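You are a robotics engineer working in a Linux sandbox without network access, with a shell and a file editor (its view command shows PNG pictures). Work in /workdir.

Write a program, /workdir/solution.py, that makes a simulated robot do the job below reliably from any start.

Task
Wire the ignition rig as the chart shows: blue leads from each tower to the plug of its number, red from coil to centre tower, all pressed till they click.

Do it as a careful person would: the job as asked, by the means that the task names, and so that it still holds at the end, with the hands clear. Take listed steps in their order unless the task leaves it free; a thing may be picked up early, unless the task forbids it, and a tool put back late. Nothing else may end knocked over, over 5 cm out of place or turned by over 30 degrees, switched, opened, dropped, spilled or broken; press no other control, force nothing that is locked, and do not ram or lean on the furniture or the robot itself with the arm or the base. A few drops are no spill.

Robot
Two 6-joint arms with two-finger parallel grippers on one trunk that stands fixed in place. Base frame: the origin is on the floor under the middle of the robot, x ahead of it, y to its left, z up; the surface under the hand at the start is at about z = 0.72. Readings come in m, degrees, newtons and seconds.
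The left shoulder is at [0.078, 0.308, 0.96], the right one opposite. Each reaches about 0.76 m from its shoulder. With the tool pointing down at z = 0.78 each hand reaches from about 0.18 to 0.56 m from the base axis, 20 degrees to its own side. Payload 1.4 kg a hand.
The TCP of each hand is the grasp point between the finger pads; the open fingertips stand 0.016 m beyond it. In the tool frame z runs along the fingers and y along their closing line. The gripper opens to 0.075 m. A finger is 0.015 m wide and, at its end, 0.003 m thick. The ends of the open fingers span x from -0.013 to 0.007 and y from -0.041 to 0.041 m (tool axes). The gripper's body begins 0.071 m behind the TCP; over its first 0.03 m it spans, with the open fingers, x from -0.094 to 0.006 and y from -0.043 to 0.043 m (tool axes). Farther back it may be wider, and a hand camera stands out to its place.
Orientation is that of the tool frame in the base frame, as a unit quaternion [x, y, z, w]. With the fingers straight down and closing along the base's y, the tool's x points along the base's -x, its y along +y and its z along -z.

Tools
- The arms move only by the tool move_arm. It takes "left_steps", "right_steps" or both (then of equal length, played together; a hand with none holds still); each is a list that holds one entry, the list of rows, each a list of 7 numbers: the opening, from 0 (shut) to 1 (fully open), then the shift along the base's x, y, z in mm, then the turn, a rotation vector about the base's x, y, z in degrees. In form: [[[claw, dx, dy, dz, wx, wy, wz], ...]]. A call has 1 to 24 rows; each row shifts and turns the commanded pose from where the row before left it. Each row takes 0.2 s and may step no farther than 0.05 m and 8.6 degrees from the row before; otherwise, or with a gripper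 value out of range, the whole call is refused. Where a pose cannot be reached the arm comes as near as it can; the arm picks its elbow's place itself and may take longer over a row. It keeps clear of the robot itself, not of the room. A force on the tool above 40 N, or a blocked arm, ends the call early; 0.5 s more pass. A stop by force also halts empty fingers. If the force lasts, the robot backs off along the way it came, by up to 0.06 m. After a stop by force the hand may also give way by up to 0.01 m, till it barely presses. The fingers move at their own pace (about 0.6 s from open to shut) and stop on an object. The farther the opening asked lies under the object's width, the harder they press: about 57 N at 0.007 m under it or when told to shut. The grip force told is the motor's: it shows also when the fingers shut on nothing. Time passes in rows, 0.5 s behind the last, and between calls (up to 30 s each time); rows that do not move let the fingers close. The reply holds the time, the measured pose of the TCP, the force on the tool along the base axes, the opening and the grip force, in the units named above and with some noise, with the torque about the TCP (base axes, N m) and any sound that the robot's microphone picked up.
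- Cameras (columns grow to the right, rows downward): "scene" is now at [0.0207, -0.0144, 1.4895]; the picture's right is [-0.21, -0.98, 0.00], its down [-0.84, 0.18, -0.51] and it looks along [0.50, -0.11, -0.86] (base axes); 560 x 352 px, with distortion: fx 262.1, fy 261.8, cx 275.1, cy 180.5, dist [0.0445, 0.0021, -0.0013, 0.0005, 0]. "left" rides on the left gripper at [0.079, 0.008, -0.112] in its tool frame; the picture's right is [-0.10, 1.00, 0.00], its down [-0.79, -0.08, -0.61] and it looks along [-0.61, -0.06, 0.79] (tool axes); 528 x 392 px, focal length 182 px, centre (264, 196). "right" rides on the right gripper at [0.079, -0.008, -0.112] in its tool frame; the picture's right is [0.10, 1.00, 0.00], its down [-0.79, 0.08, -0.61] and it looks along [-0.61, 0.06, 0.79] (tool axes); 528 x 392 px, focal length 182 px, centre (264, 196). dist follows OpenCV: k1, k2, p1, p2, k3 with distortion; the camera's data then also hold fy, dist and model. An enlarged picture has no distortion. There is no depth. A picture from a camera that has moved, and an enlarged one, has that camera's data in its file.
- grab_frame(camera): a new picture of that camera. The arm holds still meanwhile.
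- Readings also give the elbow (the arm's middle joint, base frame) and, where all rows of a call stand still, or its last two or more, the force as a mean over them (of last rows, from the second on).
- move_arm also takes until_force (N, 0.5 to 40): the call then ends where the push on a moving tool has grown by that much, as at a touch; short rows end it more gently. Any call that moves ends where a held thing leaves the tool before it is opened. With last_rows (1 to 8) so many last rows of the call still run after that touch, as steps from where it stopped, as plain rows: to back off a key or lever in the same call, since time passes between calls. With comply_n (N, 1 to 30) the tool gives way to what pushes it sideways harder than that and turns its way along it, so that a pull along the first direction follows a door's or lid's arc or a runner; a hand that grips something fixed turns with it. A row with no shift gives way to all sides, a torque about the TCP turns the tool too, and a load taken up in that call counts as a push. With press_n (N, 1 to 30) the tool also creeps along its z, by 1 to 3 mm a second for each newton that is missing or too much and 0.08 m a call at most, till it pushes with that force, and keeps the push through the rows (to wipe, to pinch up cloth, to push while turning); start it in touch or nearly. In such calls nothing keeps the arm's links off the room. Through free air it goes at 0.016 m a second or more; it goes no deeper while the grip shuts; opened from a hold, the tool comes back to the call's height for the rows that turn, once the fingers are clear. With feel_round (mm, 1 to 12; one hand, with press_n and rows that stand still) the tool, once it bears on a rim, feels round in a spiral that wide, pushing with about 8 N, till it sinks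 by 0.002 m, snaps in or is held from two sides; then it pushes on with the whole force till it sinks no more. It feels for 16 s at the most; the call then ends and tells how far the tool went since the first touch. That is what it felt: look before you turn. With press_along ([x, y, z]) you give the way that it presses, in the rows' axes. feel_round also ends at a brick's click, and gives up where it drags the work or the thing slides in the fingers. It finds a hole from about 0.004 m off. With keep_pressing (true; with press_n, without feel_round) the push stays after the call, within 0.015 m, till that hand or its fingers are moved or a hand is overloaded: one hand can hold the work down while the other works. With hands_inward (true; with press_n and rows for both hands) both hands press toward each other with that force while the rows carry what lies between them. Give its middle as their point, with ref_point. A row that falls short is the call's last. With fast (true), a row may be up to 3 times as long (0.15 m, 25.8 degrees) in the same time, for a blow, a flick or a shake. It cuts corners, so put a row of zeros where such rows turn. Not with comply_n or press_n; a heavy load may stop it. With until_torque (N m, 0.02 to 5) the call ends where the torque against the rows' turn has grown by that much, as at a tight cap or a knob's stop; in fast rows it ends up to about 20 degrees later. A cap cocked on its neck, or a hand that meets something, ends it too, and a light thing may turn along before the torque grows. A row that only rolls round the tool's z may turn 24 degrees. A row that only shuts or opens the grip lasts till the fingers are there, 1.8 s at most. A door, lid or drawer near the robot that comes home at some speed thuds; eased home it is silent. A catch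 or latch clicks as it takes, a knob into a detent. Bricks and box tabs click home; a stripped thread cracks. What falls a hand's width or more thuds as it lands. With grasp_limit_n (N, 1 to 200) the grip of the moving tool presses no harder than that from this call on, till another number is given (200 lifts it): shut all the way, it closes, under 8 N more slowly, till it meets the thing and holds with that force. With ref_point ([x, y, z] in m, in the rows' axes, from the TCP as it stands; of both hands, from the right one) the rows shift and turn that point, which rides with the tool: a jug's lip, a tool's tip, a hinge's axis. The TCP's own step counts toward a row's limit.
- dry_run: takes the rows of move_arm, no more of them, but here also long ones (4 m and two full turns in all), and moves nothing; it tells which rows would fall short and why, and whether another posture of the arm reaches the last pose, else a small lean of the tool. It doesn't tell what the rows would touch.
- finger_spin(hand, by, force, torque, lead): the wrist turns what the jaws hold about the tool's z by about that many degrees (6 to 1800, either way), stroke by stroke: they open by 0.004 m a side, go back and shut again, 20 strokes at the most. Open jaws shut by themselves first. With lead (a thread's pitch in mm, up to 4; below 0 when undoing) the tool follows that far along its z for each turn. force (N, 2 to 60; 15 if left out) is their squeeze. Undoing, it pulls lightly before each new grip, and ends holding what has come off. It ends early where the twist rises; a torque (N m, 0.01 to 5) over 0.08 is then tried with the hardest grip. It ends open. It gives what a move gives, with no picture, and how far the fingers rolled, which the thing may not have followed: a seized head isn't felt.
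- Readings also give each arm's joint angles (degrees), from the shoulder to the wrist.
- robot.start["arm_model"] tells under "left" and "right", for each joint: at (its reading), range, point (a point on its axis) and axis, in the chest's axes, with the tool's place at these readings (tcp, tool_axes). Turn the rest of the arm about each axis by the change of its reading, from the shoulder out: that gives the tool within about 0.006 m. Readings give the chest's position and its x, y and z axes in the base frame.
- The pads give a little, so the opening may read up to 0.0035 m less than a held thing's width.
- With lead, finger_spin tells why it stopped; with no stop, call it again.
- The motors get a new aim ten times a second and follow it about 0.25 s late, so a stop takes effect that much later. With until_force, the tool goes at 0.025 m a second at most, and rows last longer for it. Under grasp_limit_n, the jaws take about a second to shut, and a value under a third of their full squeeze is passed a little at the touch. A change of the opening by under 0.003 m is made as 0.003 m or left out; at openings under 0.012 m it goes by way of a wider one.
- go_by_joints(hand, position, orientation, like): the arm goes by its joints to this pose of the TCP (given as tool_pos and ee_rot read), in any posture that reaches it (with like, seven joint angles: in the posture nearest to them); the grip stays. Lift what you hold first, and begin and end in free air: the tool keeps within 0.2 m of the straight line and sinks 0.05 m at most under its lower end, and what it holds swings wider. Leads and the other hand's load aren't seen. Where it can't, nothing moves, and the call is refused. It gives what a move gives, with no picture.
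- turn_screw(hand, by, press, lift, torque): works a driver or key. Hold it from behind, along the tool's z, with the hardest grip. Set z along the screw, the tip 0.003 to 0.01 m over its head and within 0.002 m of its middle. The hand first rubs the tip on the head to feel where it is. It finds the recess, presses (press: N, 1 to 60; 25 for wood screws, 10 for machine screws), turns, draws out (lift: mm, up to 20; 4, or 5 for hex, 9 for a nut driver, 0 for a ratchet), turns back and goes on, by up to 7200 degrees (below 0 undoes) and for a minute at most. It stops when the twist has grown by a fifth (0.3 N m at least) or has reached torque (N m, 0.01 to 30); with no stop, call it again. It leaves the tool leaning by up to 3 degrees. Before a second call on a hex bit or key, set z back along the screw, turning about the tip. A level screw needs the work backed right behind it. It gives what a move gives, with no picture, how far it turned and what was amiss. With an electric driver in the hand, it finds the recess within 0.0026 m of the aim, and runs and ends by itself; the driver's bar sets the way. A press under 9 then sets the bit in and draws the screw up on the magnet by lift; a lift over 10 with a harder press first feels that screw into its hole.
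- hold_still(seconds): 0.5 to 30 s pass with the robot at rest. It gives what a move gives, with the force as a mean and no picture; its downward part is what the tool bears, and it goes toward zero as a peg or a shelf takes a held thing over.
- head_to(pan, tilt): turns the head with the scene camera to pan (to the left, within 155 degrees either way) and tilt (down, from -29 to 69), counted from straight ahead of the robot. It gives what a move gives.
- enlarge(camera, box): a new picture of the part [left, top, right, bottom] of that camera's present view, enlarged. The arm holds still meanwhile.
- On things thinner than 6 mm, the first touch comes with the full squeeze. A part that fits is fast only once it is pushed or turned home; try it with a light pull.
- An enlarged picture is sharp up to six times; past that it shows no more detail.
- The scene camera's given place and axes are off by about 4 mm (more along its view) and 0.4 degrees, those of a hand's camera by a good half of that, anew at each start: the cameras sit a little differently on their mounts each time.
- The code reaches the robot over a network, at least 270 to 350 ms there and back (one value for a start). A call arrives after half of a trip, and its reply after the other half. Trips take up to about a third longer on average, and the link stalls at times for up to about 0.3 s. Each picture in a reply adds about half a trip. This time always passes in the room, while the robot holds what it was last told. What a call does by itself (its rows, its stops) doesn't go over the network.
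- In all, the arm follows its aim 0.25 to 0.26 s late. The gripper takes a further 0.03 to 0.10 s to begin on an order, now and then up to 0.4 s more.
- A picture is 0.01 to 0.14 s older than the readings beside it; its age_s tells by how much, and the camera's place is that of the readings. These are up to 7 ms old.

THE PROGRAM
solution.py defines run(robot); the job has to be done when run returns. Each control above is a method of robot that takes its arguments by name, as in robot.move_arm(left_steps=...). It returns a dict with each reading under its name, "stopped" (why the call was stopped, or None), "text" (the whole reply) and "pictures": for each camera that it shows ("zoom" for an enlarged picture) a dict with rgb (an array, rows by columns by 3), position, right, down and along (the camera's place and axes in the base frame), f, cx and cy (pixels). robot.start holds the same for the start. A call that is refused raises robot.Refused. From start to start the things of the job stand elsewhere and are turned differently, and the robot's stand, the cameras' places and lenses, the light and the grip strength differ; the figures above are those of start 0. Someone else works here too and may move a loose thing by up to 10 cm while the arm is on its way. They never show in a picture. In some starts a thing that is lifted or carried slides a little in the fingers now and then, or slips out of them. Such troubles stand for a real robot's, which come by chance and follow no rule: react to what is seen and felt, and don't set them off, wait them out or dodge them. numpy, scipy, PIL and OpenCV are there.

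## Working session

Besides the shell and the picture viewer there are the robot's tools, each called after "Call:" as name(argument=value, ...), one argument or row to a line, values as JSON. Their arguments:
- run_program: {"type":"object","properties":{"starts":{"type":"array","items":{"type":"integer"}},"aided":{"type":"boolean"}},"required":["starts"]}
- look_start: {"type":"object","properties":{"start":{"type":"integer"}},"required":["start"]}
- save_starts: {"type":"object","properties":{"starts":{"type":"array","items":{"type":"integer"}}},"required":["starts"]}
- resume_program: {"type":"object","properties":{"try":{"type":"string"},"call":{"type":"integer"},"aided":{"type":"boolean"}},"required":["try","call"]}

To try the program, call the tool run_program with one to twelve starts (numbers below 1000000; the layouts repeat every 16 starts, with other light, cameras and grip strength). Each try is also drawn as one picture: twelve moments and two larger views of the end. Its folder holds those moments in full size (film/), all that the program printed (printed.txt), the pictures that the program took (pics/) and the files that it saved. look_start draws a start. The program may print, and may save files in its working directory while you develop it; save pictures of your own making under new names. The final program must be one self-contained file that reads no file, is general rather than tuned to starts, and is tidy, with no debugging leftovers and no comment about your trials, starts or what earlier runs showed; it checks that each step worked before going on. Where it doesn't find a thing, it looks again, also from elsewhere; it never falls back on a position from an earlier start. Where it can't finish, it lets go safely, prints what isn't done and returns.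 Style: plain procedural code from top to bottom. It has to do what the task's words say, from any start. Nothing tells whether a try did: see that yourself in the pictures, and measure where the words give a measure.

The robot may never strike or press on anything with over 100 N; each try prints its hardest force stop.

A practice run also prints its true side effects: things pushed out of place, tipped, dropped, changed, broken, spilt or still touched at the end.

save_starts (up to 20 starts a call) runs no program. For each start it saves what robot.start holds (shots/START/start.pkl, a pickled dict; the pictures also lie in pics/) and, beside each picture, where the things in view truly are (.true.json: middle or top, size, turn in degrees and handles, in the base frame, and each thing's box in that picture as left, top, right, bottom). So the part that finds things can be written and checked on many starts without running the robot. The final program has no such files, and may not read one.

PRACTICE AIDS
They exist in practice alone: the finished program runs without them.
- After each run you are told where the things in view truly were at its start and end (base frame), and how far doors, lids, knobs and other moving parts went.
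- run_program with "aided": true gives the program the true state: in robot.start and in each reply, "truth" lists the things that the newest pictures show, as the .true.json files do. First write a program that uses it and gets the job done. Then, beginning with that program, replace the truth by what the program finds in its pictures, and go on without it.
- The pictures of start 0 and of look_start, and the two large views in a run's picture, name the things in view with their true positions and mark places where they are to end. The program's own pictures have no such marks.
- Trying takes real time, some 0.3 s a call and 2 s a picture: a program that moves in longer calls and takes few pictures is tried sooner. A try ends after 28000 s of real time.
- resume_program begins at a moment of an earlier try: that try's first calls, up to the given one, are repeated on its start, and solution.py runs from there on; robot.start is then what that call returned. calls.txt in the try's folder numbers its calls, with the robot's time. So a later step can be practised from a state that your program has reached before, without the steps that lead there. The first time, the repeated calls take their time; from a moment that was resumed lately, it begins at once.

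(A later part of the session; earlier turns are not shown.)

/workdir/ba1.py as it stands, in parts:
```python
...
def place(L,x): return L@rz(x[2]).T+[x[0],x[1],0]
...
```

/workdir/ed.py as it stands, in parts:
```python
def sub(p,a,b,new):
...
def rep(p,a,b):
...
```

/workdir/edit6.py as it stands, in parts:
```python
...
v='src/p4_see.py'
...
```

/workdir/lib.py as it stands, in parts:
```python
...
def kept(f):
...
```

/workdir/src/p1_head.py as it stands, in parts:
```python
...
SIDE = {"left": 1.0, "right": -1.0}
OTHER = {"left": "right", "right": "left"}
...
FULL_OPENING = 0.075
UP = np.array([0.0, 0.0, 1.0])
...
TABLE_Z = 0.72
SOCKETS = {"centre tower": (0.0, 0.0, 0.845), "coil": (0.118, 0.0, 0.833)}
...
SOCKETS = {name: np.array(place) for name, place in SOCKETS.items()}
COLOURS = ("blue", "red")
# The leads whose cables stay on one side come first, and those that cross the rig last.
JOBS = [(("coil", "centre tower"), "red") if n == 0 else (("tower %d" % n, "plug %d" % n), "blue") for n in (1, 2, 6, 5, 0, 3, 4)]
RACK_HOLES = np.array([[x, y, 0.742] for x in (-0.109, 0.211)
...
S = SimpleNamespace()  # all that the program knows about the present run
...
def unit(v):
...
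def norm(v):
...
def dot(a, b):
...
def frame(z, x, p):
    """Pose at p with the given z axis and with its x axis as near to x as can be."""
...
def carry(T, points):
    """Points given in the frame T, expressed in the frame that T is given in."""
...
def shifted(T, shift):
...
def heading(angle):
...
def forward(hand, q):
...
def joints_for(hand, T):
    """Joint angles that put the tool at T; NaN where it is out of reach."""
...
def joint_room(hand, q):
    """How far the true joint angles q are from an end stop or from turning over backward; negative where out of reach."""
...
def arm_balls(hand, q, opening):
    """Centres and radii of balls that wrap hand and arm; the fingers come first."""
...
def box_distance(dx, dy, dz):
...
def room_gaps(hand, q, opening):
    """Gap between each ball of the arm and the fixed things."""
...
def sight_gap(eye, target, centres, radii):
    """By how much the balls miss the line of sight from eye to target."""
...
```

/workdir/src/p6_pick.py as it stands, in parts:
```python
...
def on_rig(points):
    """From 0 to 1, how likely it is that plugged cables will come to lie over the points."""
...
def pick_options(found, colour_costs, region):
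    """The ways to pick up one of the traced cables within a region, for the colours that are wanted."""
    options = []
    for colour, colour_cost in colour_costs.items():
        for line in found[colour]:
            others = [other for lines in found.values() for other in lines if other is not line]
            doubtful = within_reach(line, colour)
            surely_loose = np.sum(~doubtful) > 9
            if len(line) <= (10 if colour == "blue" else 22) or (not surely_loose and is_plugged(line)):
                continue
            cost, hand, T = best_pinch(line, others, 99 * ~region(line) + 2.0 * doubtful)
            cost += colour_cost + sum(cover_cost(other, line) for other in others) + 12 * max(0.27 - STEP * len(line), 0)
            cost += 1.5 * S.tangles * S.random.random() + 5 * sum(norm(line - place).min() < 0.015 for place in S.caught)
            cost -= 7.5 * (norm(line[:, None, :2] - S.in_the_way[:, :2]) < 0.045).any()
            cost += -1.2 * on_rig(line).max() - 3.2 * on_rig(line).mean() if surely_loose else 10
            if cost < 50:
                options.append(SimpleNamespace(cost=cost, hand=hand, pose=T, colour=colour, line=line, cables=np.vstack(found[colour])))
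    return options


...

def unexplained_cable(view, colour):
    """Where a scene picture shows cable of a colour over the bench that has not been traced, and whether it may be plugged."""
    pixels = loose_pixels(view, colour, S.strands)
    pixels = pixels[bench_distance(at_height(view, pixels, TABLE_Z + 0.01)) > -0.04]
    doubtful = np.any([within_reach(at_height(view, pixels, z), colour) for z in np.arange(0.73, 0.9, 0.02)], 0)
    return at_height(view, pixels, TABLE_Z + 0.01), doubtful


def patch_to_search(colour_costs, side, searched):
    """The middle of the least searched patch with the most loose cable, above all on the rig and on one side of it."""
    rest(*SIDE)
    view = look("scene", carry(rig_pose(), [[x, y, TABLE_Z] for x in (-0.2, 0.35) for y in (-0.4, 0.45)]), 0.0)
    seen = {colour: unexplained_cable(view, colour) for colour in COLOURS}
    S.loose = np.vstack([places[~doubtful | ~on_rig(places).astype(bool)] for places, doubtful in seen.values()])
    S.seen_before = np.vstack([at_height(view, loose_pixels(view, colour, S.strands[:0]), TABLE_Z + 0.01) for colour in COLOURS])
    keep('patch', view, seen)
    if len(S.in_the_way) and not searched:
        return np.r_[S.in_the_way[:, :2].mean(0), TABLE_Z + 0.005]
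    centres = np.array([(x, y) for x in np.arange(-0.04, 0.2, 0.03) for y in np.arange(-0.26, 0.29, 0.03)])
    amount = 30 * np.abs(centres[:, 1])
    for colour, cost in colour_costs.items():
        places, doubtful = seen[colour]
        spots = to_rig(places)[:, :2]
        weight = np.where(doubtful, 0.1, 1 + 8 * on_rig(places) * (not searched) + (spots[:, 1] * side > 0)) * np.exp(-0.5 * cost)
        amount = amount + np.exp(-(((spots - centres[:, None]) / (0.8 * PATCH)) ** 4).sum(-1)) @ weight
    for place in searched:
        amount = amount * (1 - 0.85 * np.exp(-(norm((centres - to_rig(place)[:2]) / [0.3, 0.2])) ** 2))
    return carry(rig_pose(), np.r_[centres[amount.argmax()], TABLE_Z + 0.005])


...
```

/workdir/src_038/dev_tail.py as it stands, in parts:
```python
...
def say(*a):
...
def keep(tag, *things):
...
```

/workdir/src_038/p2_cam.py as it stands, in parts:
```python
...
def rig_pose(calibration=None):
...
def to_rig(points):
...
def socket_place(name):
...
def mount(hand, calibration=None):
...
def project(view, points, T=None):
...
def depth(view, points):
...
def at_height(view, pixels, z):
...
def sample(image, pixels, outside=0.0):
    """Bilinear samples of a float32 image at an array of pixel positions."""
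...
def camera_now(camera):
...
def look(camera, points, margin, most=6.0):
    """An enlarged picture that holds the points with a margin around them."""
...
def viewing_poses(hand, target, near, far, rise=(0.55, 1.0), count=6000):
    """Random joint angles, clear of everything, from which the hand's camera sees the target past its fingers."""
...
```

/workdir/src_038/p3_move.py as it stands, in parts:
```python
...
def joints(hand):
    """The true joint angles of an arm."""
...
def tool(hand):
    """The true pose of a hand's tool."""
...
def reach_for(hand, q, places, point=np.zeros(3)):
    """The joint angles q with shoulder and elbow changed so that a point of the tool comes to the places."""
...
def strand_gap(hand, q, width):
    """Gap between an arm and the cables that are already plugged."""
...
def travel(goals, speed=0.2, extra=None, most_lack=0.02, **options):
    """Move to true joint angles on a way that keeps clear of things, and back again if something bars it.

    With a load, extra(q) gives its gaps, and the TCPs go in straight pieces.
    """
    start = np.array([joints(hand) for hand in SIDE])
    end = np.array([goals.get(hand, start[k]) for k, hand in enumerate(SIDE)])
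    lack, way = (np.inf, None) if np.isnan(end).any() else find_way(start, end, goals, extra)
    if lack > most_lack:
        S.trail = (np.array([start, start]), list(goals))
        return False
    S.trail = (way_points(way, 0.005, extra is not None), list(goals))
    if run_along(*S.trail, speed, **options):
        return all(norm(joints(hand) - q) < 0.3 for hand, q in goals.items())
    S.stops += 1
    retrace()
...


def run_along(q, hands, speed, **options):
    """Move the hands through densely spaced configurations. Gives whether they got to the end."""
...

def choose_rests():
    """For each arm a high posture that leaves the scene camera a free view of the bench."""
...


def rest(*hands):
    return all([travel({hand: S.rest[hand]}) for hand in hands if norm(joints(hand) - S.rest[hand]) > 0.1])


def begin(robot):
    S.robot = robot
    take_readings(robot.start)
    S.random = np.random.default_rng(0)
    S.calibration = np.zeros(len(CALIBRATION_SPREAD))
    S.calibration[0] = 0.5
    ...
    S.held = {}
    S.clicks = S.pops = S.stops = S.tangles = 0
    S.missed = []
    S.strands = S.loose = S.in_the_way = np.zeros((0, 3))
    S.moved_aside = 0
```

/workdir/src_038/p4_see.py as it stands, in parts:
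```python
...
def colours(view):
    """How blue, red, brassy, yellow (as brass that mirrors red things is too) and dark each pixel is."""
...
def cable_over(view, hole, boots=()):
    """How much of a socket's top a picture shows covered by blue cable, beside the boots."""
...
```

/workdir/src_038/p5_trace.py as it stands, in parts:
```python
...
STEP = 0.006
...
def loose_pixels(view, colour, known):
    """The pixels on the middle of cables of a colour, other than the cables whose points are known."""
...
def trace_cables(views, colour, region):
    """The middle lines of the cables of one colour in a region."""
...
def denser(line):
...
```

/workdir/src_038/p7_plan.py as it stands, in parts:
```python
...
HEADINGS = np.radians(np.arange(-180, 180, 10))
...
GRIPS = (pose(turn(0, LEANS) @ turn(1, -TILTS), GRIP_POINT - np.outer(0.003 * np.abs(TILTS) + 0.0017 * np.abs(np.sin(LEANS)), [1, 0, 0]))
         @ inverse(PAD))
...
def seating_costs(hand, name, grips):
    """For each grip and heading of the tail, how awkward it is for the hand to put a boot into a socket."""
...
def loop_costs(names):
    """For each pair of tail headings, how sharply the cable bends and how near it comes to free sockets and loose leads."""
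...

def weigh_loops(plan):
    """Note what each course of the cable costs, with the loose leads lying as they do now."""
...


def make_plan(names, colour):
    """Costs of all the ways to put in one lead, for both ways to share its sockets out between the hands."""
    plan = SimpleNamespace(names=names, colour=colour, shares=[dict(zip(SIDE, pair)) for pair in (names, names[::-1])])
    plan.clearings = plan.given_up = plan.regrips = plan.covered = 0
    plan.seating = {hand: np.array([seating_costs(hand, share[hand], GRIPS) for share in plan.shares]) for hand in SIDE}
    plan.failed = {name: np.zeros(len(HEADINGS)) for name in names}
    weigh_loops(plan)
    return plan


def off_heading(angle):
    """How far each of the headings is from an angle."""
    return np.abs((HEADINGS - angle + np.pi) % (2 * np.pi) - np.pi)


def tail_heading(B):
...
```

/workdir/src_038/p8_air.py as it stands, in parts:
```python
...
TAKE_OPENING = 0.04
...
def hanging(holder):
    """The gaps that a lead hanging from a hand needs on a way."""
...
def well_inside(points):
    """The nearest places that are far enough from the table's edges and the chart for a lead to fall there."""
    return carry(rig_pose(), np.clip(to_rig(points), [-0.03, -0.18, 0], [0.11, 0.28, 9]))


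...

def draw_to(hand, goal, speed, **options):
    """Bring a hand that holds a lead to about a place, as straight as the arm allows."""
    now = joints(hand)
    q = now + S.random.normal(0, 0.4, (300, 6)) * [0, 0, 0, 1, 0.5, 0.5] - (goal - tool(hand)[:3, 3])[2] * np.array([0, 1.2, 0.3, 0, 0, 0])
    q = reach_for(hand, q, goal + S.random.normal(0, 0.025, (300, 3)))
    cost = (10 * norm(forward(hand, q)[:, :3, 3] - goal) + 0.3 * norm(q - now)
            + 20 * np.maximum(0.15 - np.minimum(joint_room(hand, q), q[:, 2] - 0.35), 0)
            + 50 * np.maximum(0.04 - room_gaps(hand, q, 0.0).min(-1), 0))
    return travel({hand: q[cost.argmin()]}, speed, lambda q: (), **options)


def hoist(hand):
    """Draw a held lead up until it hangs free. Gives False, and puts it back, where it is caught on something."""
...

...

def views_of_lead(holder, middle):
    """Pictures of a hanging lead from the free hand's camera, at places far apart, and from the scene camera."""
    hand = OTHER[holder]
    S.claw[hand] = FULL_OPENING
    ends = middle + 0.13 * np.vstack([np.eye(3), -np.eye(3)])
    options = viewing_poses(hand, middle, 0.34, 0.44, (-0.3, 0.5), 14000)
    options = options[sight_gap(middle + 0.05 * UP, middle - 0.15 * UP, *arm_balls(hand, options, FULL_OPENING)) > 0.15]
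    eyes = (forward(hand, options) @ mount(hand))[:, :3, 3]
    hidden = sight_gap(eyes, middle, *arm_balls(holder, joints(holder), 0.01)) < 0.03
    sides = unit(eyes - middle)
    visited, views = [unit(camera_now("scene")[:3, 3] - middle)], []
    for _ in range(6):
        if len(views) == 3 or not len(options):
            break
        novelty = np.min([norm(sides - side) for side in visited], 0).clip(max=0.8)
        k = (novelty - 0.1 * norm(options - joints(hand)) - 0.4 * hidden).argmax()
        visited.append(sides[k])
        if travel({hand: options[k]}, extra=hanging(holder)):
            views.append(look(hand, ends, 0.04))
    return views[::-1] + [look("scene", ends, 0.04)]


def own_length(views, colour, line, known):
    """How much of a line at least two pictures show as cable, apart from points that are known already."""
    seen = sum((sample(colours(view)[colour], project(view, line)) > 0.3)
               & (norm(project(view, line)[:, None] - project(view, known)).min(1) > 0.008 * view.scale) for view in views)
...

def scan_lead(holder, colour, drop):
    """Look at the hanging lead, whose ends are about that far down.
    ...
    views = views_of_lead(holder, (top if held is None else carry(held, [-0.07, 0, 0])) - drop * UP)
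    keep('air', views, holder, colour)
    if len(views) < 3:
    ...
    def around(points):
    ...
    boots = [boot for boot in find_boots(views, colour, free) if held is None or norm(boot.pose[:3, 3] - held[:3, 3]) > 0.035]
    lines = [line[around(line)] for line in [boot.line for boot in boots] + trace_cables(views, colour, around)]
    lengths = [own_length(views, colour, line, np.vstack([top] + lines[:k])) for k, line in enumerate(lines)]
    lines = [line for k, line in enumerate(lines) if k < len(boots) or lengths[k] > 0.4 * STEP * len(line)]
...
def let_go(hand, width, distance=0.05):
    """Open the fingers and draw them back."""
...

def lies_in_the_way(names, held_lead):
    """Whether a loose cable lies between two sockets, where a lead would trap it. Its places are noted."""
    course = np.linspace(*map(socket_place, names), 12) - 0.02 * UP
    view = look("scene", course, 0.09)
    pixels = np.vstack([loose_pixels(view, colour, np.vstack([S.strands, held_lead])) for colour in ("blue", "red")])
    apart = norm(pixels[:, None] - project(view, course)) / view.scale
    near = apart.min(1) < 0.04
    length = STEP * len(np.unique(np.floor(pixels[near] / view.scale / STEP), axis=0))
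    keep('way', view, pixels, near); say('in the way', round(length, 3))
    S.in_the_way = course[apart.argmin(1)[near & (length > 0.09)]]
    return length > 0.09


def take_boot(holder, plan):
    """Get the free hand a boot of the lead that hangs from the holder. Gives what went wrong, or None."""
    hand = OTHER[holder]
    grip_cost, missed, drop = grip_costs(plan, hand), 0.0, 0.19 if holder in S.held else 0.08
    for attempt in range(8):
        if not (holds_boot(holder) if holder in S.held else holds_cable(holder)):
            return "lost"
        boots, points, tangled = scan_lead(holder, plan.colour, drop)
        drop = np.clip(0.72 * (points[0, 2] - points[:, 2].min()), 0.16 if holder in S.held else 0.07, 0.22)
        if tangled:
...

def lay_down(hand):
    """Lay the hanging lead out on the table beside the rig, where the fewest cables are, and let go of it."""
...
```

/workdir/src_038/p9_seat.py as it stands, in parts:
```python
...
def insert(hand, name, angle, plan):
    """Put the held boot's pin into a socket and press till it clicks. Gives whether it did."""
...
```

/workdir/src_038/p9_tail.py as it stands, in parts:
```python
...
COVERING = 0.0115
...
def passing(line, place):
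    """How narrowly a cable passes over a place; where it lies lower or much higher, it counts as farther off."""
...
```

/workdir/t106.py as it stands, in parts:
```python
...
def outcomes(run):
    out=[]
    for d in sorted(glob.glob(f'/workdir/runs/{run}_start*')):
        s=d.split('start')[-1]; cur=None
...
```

```bash
cd /workdir; cat > /tmp/e2.py <<'E'
import sys; sys.path.insert(0,'/workdir')
from ed import *
rep('/workdir/src/p1_head.py','(1, 2, 6, 5, 0, 3, 4)','(1, 2, 5, 6, 0, 3, 4)')
P='/workdir/src/p6_pick.py'
rep(P,'''            cost += 1.5 * S.tangles * S.random.random() + 5 * sum(norm(line - place).min() < 0.015 for place in S.caught)
            cost -= 7.5 * (norm(line[:, None, :2] - S.in_the_way[:, :2]) < 0.045).any()
            cost += -1.2 * on_rig(line).max() - 3.2 * on_rig(line).mean() if surely_loose else 10
''','''            cost += 1.5 * S.tangles * S.random.random() - 7.5 * (norm(line[:, None, :2] - S.in_the_way[:, :2]) < 0.045).any()
            if surely_loose:
                cost -= 1.2 * on_rig(line).max() + 3.2 * on_rig(line).mean()
            else:
                cost += 10 + 5 * sum(norm(line - place).min() < 0.015 for place in S.missed)
''')

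P='/workdir/src/p3_move.py'
rep(P,'''    S.clicks = S.pops = S.stops = S.tangles = 0
    S.missed = []
    S.strands = S.loose = S.in_the_way = np.zeros((0, 3))
    S.moved_aside = 0
''','''    S.plans = {}
    S.clicks = S.pops = S.stops = S.tangles = 0
    S.missed, S.unclicked = [], []
    S.strands = S.loose = S.seen_before = S.in_the_way = np.zeros((0, 3))
''')
rep(P,'''    if run_along(*S.trail, speed, **options):
''','''    if run_along(*S.trail, min(speed, 0.07) if lack > 0.004 else speed, **options):
''')
rep(P,'''def rest(*hands):
    return all([travel({hand: S.rest[hand]}) for hand in hands if norm(joints(hand) - S.rest[hand]) > 0.1])
''','''def rest(*hands):
    """Bring hands to their rests; one that finds no way there first rises as far as it can."""
    for hand in hands:
        for most_lack in (0.012, 0.02, 0.03):
            if norm(joints(hand) - S.rest[hand]) < 0.1 or travel({hand: S.rest[hand]}, most_lack=most_lack):
                break
            say('no rest', hand, most_lack)
            draw_to(hand, tool(hand)[:3, 3] + 0.12 * UP, 0.07)
''')
rep(P,'''def choose_rests():''','''def draw_to(hand, goal, speed, **options):
    """Bring a hand to about a place, as straight as the arm allows."""
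    now = joints(hand)
    q = now + S.random.normal(0, 0.4, (300, 6)) * [0, 0, 0, 1, 0.5, 0.5] - (goal - tool(hand)[:3, 3])[2] * np.array([0, 1.2, 0.3, 0, 0, 0])
    q = reach_for(hand, q, goal + S.random.normal(0, 0.025, (300, 3)))
    cost = (10 * norm(forward(hand, q)[:, :3, 3] - goal) + 0.3 * norm(q - now)
            + 20 * np.maximum(0.15 - np.minimum(joint_room(hand, q), q[:, 2] - 0.35), 0)
            + 50 * np.maximum(0.04 - room_gaps(hand, q, 0.0).min(-1), 0))
    return travel({hand: q[cost.argmin()]}, speed, lambda q: (), **options)


def choose_rests():''')

P='/workdir/src/p8_air.py'
sub(P,'def draw_to(','def hoist(','')
rep(P,'[-0.03, -0.18, 0], [0.11, 0.28, 9]','[0.0, -0.17, 0], [0.11, 0.25, 9]')
sub(P,'def views_of_lead(','def own_length(','''def views_of_lead(holder, middle):
    """Pictures of a hanging lead from the free hand's camera, at places far apart, and from the scene camera."""
    hand = OTHER[holder]
    S.claw[hand] = FULL_OPENING
    ends = middle + 0.13 * np.vstack([np.eye(3), -np.eye(3)])
    usual = viewing_poses(hand, middle, 0.34, 0.44, (-0.3, 0.5), 14000)
    options = np.vstack([usual, viewing_poses(hand, middle, 0.27, 0.44, (-0.5, 0.75), 25000)])
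    room = sight_gap(middle + 0.05 * UP, middle - 0.15 * UP, *arm_balls(hand, options, FULL_OPENING))
    eyes = (forward(hand, options) @ mount(hand))[:, :3, 3]
    cost = (0.4 * (sight_gap(eyes, middle, *arm_balls(holder, joints(holder), 0.01)) < 0.03) + 0.12 * (np.arange(len(options)) >= len(usual))
            + 3 * np.maximum(0.34 - norm(eyes - middle), 0) + 4 * np.maximum(0.15 - room, 0) + 9 * (room < 0.11))
    sides = unit(eyes - middle)
    visited, views = [unit(camera_now("scene")[:3, 3] - middle)], []
    for _ in range(6 * bool(len(options))):
        novelty = np.min([norm(sides - side) for side in visited], 0).clip(max=0.8)
        k = (novelty - 0.1 * norm(options - joints(hand)) - cost - 9 * (novelty < 0.2)).argmax()
        if len(views) == 3 or novelty[k] < 0.2 or room[k] < 0.11:
            break
        visited.append(sides[k])
        if travel({hand: options[k]}, extra=hanging(holder)):
            views.append(look(hand, ends, 0.04))
    return views[::-1] + [look("scene", ends, 0.04)]


''')
sub(P,'def scan_lead(','    keep(\'air\'','''def attached(lines, points):
    """Those of the lines that touch the points or, by way of each other, hang on them."""
    joined = []
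    for _ in range(3):
        known = cKDTree(np.vstack([points] + joined))
        joined = [line for line in lines if len(line) and known.query(line)[0].min() < 0.03]
    return joined


def scan_lead(holder, colour, middle):
    """Look at the lead that hangs about a place. Gives its free boots, points all over it, and whether other leads hang on it."""
    top = tool(holder)[:3, 3]
    held = tool(holder) @ S.held[holder] if holder in S.held else None
    views = views_of_lead(holder, middle)
''')
rep(P,'''    lines = [line[around(line)] for line in [boot.line for boot in boots] + trace_cables(views, colour, around)]
''','''    lines = [boot.line[around(boot.line)] for boot in boots]
    lines += attached([line[around(line)] for line in trace_cables(views, colour, around)], np.vstack([top] + lines))
''')
sub(P,'def lies_in_the_way(','def take_boot(','''def lies_in_the_way(names, held_lead):
    """Whether a loose cable lies between two sockets, where a lead would trap it. Its places are noted."""
    course = np.linspace(*map(socket_place, names), 12) - 0.02 * UP
    view = look("scene", course, 0.09)
    loose = []
    for colour in COLOURS:
        places, doubtful = unexplained_cable(view, colour, np.vstack([S.strands, held_lead]))
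        loose.append(places[~doubtful | (cKDTree(S.seen_before).query(places)[0] > 0.018)])
    pixels = project(view, np.vstack(loose))
    apart = norm(pixels[:, None] - project(view, course)) / view.scale
    near = apart.min(1) < 0.04
    length = STEP * len(np.unique(np.floor(pixels[near] / view.scale / STEP), axis=0))
    keep('way', view, pixels, near); say('in the way', round(length, 3))
    S.in_the_way = course[apart.argmin(1)[near & (length > 0.09)]]
    return length > 0.09


''')
rep(P,'''        boots, points, tangled = scan_lead(holder, plan.colour, drop)
''','''        root = carry(tool(holder) @ S.held[holder], [-0.07, 0, 0]) if holder in S.held else tool(holder)[:3, 3]
        boots, points, tangled = scan_lead(holder, plan.colour, root - drop * UP)
        if tangled:
            boots, points, tangled = scan_lead(holder, plan.colour, (points.min(0) + points.max(0)) / 2)
''')
s=open(P).read(); s=s[:s.index('def lay_down(')]+'''def over_cables(hand, q):
    """Gap between an arm and the space over the rig that plugged cables may fill."""
    centres, radii = arm_balls(hand, q, TAKE_OPENING)
    x, y, z = np.moveaxis(to_rig(centres), -1, 0)
    return (box_distance(np.abs(x - 0.01) - 0.15, np.abs(y) - 0.15, z - (0.89 if S.plugged else 0.0)) - radii).min(-1)


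def lay_down(hand):
    """Lay the hanging lead out on the table beside the rig, where the fewest cables are, and let go of it."""
    rest(OTHER[hand])
    count = 8000
    way, right = rig_pose()[:3, 0], S.random.random(count) < 0.4
    y = np.where(right, S.random.uniform(-0.22, -0.195, count), S.random.uniform(0.215, 0.255, count))
    middle = carry(rig_pose(), np.c_[S.random.normal(0.06, 0.012, count), y, TABLE_Z + S.random.uniform(0.04, 0.08, count)])
    T = frame(S.random.normal(0, 0.45, (count, 3)) - UP, S.random.normal(size=(count, 3)), middle - 0.08 * way)
    high = shifted(T, 0.28 * UP + 0.16 * way)
    q, above = joints_for(hand, T), joints_for(hand, high)
    room = np.minimum(np.minimum(joint_room(hand, q), joint_room(hand, above)), np.nan_to_num(q[:, 2]) - 0.35)
    index = np.flatnonzero(room > 0.05)[:900]
    q, above, way_back = q[index], above[index], None
    if len(index):
        gap = np.min([room_gaps(hand, q, TAKE_OPENING).min(1), strand_gap(hand, q, TAKE_OPENING), over_cables(hand, q) + 0.01], 0)
        apart = to_rig(np.vstack([S.loose, S.strands]))[:, :2] - to_rig(middle[index])[:, None, :2]
        crowd = np.exp(-dot(apart / [0.15, 0.05], apart / [0.15, 0.05])).sum(1)
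        cost = (0.3 * norm(above - joints(hand)) + 150 * np.maximum(0.03 - gap, 0) + 2 * crowd / (crowd.max() + 10) + 1.5 * right[index]
                + 10 * middle[index, 2])
        for k in np.argsort(cost)[:20:5]:
            say('lay down', hand, to_rig(middle[index[k]]).round(2), crowd[k].round(), crowd.max().round(), gap[k].round(3))
            draw_to(hand, np.r_[high[index[k], :2, 3], tool(hand)[2, 3]], 0.1)
            if travel({hand: above[k]}, 0.1, lambda q: ()) and travel({hand: q[k]}, 0.07, lambda q: (), 0.008):
                way_back = above[k]
                break
    let_go(hand, TAKE_OPENING)
    if way_back is not None:
        travel({hand: way_back}, 0.1, lambda q: ())
    rest(hand)
'''
open(P,'w').write(s)

P='/workdir/src/p6_pick.py'
rep(P,'''def unexplained_cable(view, colour):
    """Where a scene picture shows cable of a colour over the bench that has not been traced, and whether it may be plugged."""
    pixels = loose_pixels(view, colour, S.strands)
''','''def unexplained_cable(view, colour, known):
    """The places on the bench before which a scene picture shows other cable than the known one, and whether it may be plugged."""
    pixels = loose_pixels(view, colour, known)
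''')
rep(P,'unexplained_cable(view, colour) for colour in COLOURS}','unexplained_cable(view, colour, S.strands) for colour in COLOURS}')
rep(P,'''    S.seen_before = np.vstack([at_height(view, loose_pixels(view, colour, S.strands[:0]), TABLE_Z + 0.01) for colour in COLOURS])
''','''    S.seen_before = np.vstack([unexplained_cable(view, colour, S.strands[:0])[0] for colour in COLOURS])
''')

P='/workdir/src/p7_plan.py'
sub(P,'def weigh_loops(','def off_heading(','''def make_plan(names, colour):
    """Costs of all the ways to put in one lead, for both ways to share its sockets out between the hands.

    What has failed before with this lead is remembered.
    """
    plan = S.plans.setdefault(names, SimpleNamespace(
        names=names, colour=colour, shares=[dict(zip(SIDE, pair)) for pair in (names, names[::-1])],
        failed={name: np.zeros(len(HEADINGS)) for name in names}, clearings=0, given_up=0, regrips=0, covered=0, barred=0))
    plan.seating = {hand: np.array([seating_costs(hand, share[hand], GRIPS) for share in plan.shares]) for hand in SIDE}
    loop, leftward = loop_costs(names), socket_place(names[1])[1] - socket_place(names[0])[1]
    plan.loop = np.array([loop + 10 * max(leftward, 0), loop.T + 10 * max(-leftward, 0)])
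    return plan


''')
E
python3 /tmp/e2.py; sed -n '/^def beside_boots/,/^def centre_pin/p' src/p4_see.py; cat t105.py
```

```text
def beside_boots(view, boots):
    """A picture that is 0 where the boots show and 1 elsewhere."""
    free = np.ones(view.rgb.shape[:2], np.float32)
    for B in boots:
        for _, surface, _ in BOOT_PARTS:
            cv2.fillConvexPoly(free, cv2.convexHull(project(view, carry(B, surface)).astype(np.int32)), 0)
    return free


def cable_over(view, hole, boots=()):
    """How much of a socket's top a picture shows covered by blue cable, beside the boots."""
    disc = np.vstack([radius * heading(np.arange(0, 2 * np.pi, 0.0005 / radius)) for radius in np.arange(0.0005, 0.009, 0.0005)])
    return sample(beside_boots(view, boots) * (colours(view)["blue"] > 0.4), project(view, hole + disc + 0.003 * UP)).mean()


def find_hole(view, guess, reach, boots=()):
    """Where a socket's hole is, with the range taken from its size, and how clearly it shows (at most 0.8) past the boots."""
    steps = np.arange(-95, 96) * PITCH
    grid = guess + np.stack(np.broadcast_arrays(steps, steps[:, None], 0.0), -1)
    glare = cv2.erode((view.rgb.min(2) > 248).astype(np.uint8), np.ones((7, 7), np.uint8))
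    pixels = project(view, grid)
    shown = cv2.erode(sample(beside_boots(view, boots) * (1 - glare), pixels), np.ones((5, 5)))
    flat = cv2.GaussianBlur(sample(np.log(view.rgb.astype(np.float32) + 25), pixels), (0, 0), 0.8)
    gx, gy = (cv2.Sobel(flat, -1, *order, scale=0.125) for order in ((1, 0), (0, 1)))
    weight = shown / (dot(gx, gx) + dot(gy, gy) + 0.001)
    images = weight * (dot(gx, gx) - dot(gy, gy)), 2 * weight * dot(gx, gy), shown
    cosine, sine, seen = np.swapaxes([[cv2.filter2D(image, -1, part) for image, part in zip(images, ring)] for ring in RINGS], 0, 1)
    score = (cosine + sine) / (seen + 0.25) * (norm(grid - guess) < reach)
    weight, eye = peak(score, 0.04), view.T[:3, 3]
    scale = 1 + (weight.sum((1, 2)) @ RING_SCALES - 1) * np.clip((score.max() - 0.35) / 0.25, 0.2, 1)
    return eye + (np.tensordot(weight.sum(0), grid, 2) - eye) / scale, score.max()


def centre_pin(view, colour, B):
# rig keeps: run:start:call
from lib import *
ims=[];lab=[]
for a in sys.argv[1:]:
    r,s,n=a.split(':')
    f=min(glob.glob(f'runs/{r}_start{s}/keep_*_rig.pkl'),key=lambda f:abs(int(f.split('keep_')[1][:4])-int(n)))
    views,lines=kept(f)
    for v in views:
        im=draw_lines(v,[l for l in lines.values() if len(l)>1])
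        ims.append((255*(im/255.)**0.7).astype(np.uint8)); lab.append(a+v.camera+str({n[0]+n[-1]:round(float(cable_over(v,socket_place(n))),2) for n in SOCKETS if n not in S.plugged}))
sheet(ims,3,labels=lab)
```

```bash
cd /workdir; cat > t115.py <<'E'
from lib import *
disc = np.vstack([radius * heading(np.arange(0, 2 * np.pi, 0.0005 / radius)) for radius in np.arange(0.0005, 0.009, 0.0005)])
redmax=[]
for s in range(60,72):
    for f in sorted(glob.glob(f'runs/038_start{s}/keep_*_rig.pkl')):
        views,lines=kept(f)
        for n in SOCKETS:
            if n in S.plugged: continue
            p=socket_place(n); c=np.array([cable_over(v,p) for v in views])
            r=[sample((colours(v)['red']>0.4)*1.0,project(v,p+disc+.003*UP)).mean() for v in views]
            if n!='coil': redmax.append((round(float(np.sort(r)[-2]),2),s,f[-12:-8],n))
            pa=min([(passing(l,p),k) for k,l in lines.items()],default=(1,''))
            vb=min([(np.median([norm(project(v,denser(l))-project(v,p+.004*UP)).min()*depth(v,p)/v.f for v in views]),k) for k,l in lines.items()],default=(1,''))
            if np.sum(c>0.1)>=2 or pa[0]<COVERING: print(s,f[-12:-8],n,c.round(2),'pass %.3f %s'%pa,'view %.3f %s'%vb)
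print(sorted(redmax)[-12:])
E
python3 t115.py
```

```text
60 0715 tower 4 [0.03 0.   0.   0.65 0.5 ] pass 0.015 plug 1 view 0.010 plug 2
60 0943 tower 4 [0.03 0.   0.59 0.51 0.06] pass 0.016 tower 2 view 0.010 plug 2
60 0943 plug 4 [0.2  0.3  0.72 0.04 0.28] pass 0.009 tower 6 view 0.005 tower 6
60 0968 tower 4 [0.03 0.   0.   0.69 0.61] pass 0.015 plug 2 view 0.010 plug 2
60 1149 tower 4 [0.03 0.   0.2  0.42 0.18] pass 0.015 plug 2 view 0.009 tower 2
60 1401 coil [0.48 0.4  0.42 0.09 0.28] pass 0.003 tower 2 view 0.003 plug 4
60 1438 coil [0.46 0.45 0.19 0.06 0.48] pass 0.003 plug 4 view 0.002 plug 4
60 1467 coil [0.49 0.46 0.45 0.13 0.25] pass 0.002 plug 4 view 0.002 plug 4
61 1225 plug 6 [0.   0.33 0.26 0.   0.  ] pass 0.075 tower 5 view 0.030 tower 5
62 1258 plug 4 [0.16 0.41 0.   0.42 0.79] pass 0.063 tower 6 view 0.006 plug 6
62 1258 tower 3 [0.34 0.1  0.41 0.12 0.  ] pass 0.006 plug 5 view 0.006 plug 5
62 1285 plug 4 [0.13 0.64 0.07 0.   0.  ] pass 0.072 tower 6 view 0.012 tower 6
62 1285 tower 3 [0.32 0.16 0.   0.08 0.  ] pass 0.007 tower 5 view 0.003 tower 5
62 1319 plug 4 [0.36 0.33 0.   0.   0.04] pass 0.047 plug 5 view 0.008 tower 6
62 1319 tower 3 [0.34 0.17 0.42 0.   0.  ] pass 0.006 plug 5 view 0.007 plug 5
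62 1549 plug 4 [0.   0.   0.77 0.52 0.51] pass 0.043 plug 5 view 0.020 plug 3
63 0517 centre tower [0.   0.   0.25 0.19 0.  ] pass 0.021 plug 2 view 0.019 plug 2
63 0517 tower 4 [0.37 0.   0.   0.   0.23] pass 0.020 tower 2 view 0.011 plug 2
63 0683 tower 4 [0.45 0.   0.25 0.   0.  ] pass 0.019 tower 2 view 0.017 plug 2
63 0912 tower 4 [0.45 0.   0.47 0.   0.03] pass 0.020 tower 2 view 0.008 tower 2
63 0912 plug 4 [0.41 0.65 0.4  0.44 0.25] pass 0.002 plug 6 view 0.001 tower 6
63 0942 plug 4 [0.   0.27 0.   0.49 0.  ] pass 0.015 tower 6 view 0.018 plug 6
63 1197 centre tower [0.42 0.45 0.48 0.43 0.41] pass 0.005 plug 2 view 0.004 plug 2
63 1225 centre tower [0.24 0.22 0.24 0.36 0.23] pass 0.029 plug 3 view 0.024 tower 3
63 1225 plug 4 [0.   0.46 0.   0.02 0.39] pass 0.016 tower 6 view 0.008 tower 6
63 2021 coil [0.   0.34 0.38 0.   0.  ] pass 0.056 tower 4 view 0.015 tower 4
64 0979 tower 4 [0.18 0.17 0.2  0.2  0.17] pass 0.008 tower 1 view 0.008 plug 1
65 0579 tower 4 [0.18 0.19 0.   0.28 0.  ] pass 0.012 plug 2 view 0.007 plug 2
65 0861 tower 4 [0.19 0.04 0.31 0.54 0.36] pass 0.013 tower 2 view 0.006 plug 2
65 1061 tower 4 [0.18 0.08 0.   0.43 0.44] pass 0.012 tower 2 view 0.008 tower 2
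65 1334 tower 4 [0.13 0.01 0.   0.41 0.23] pass 0.013 tower 2 view 0.009 tower 2
67 1468 centre tower [0.38 0.4  0.43 0.24 0.  ] pass 0.003 tower 3 view 0.005 tower 3
67 1497 centre tower [0.45 0.09 0.44 0.25 0.  ] pass 0.007 tower 3 view 0.007 plug 3
67 1528 centre tower [0.44 0.   0.18 0.   0.  ] pass 0.009 tower 3 view 0.012 tower 3
68 1054 plug 6 [0.   0.   0.22 0.21 0.  ] pass 0.068 tower 5 view 0.028 tower 5
68 1208 coil [0.47 0.   0.35 0.   0.  ] pass 0.028 plug 6 view 0.014 tower 6
68 1488 coil [0.51 0.   0.36 0.   0.  ] pass 0.028 tower 6 view 0.015 plug 6
69 1701 centre tower [0.42 0.44 0.43 0.47 0.43] pass 0.002 plug 5 view 0.001 plug 5
69 1740 centre tower [0.42 0.44 0.46 0.43 0.41] pass 0.046 tower 4 view 0.001 tower 4
71 0676 tower 4 [0.32 0.   0.46 0.   0.  ] pass 0.034 tower 2 view 0.016 plug 2
71 0845 centre tower [0.   0.16 0.   0.   0.46] pass 0.041 tower 2 view 0.026 plug 2
71 0845 tower 4 [0.33 0.   0.29 0.1  0.29] pass 0.033 plug 2 view 0.006 plug 2
71 1181 tower 4 [0.32 0.   0.47 0.19 0.25] pass 0.034 plug 2 view 0.006 plug 2
71 1642 centre tower [0.   0.12 0.11 0.   0.  ] pass 0.041 plug 3 view 0.026 plug 2
71 1642 tower 4 [0.87 0.68 0.66 0.54 0.7 ] pass 0.003 plug 2 view 0.002 plug 2
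[(0.05, 69, '1701', 'centre tower'), (0.05, 69, '1740', 'centre tower'), (0.06, 60, '0715', 'tower 4'), (0.06, 60, '0943', 'tower 4'), (0.06, 60, '0968', 'tower 4'), (0.06, 61, '1890', 'centre tower'), (0.06, 61, '2288', 'tower 4'), (0.07, 62, '1319', 'tower 3'), (0.07, 63, '1197', 'centre tower'), (0.08, 67, '1497', 'centre tower'), (0.09, 71, '1642', 'centre tower'), (0.1, 65, '1334', 'tower 4')]
```

```bash
cd /workdir; grep -h "swivel?" runs/038_start69/log.txt runs/038_start71/log.txt | cut -c1-100; python3 t105.py 038:71:1642 038:69:1701; python3 - <<'E'
import cv2
im=cv2.imread('/workdir/v/a.png'); print(im.shape); cv2.imwrite('/workdir/v/a.png',cv2.resize(im,None,fx=0.85,fy=0.85,interpolation=cv2.INTER_AREA))
E
```

```text
[1701 3318s cpu465]    swivel? plug 5 -80.0 near 0.99 -> 0.06 cost -2.7
[1701 3318s cpu465]    swivel? plug 5 -60.0 near 0.99 -> 0.17 cost -2.5
[1701 3318s cpu465]    swivel? plug 5 -40.0 near 0.99 -> 0.40 cost -1.8
[1701 3318s cpu465]    swivel? plug 5 40.0 near 0.99 -> 0.22 cost -2.5
[1701 3318s cpu465]    swivel? plug 5 60.0 near 0.99 -> 0.06 cost -2.9
[1701 3318s cpu465]    swivel? plug 5 80.0 near 0.99 -> 0.02 cost -3.0
[1642 3388s cpu537]    swivel? plug 2 -80.0 near 0.98 -> 0.01 cost 16.6
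[1642 3388s cpu537]    swivel? plug 2 -60.0 near 0.98 -> 0.16 cost 16.9
[1642 3388s cpu537]    swivel? plug 2 -40.0 near 0.98 -> 0.59 cost 18.6
[1642 3388s cpu537]    swivel? plug 2 40.0 near 0.98 -> 0.47 cost 18.3
[1642 3388s cpu537]    swivel? plug 2 60.0 near 0.98 -> 0.35 cost 17.8
[1642 3388s cpu537]    swivel? plug 2 80.0 near 0.98 -> 0.32 cost 18.0
(1568, 1680, 3)
```

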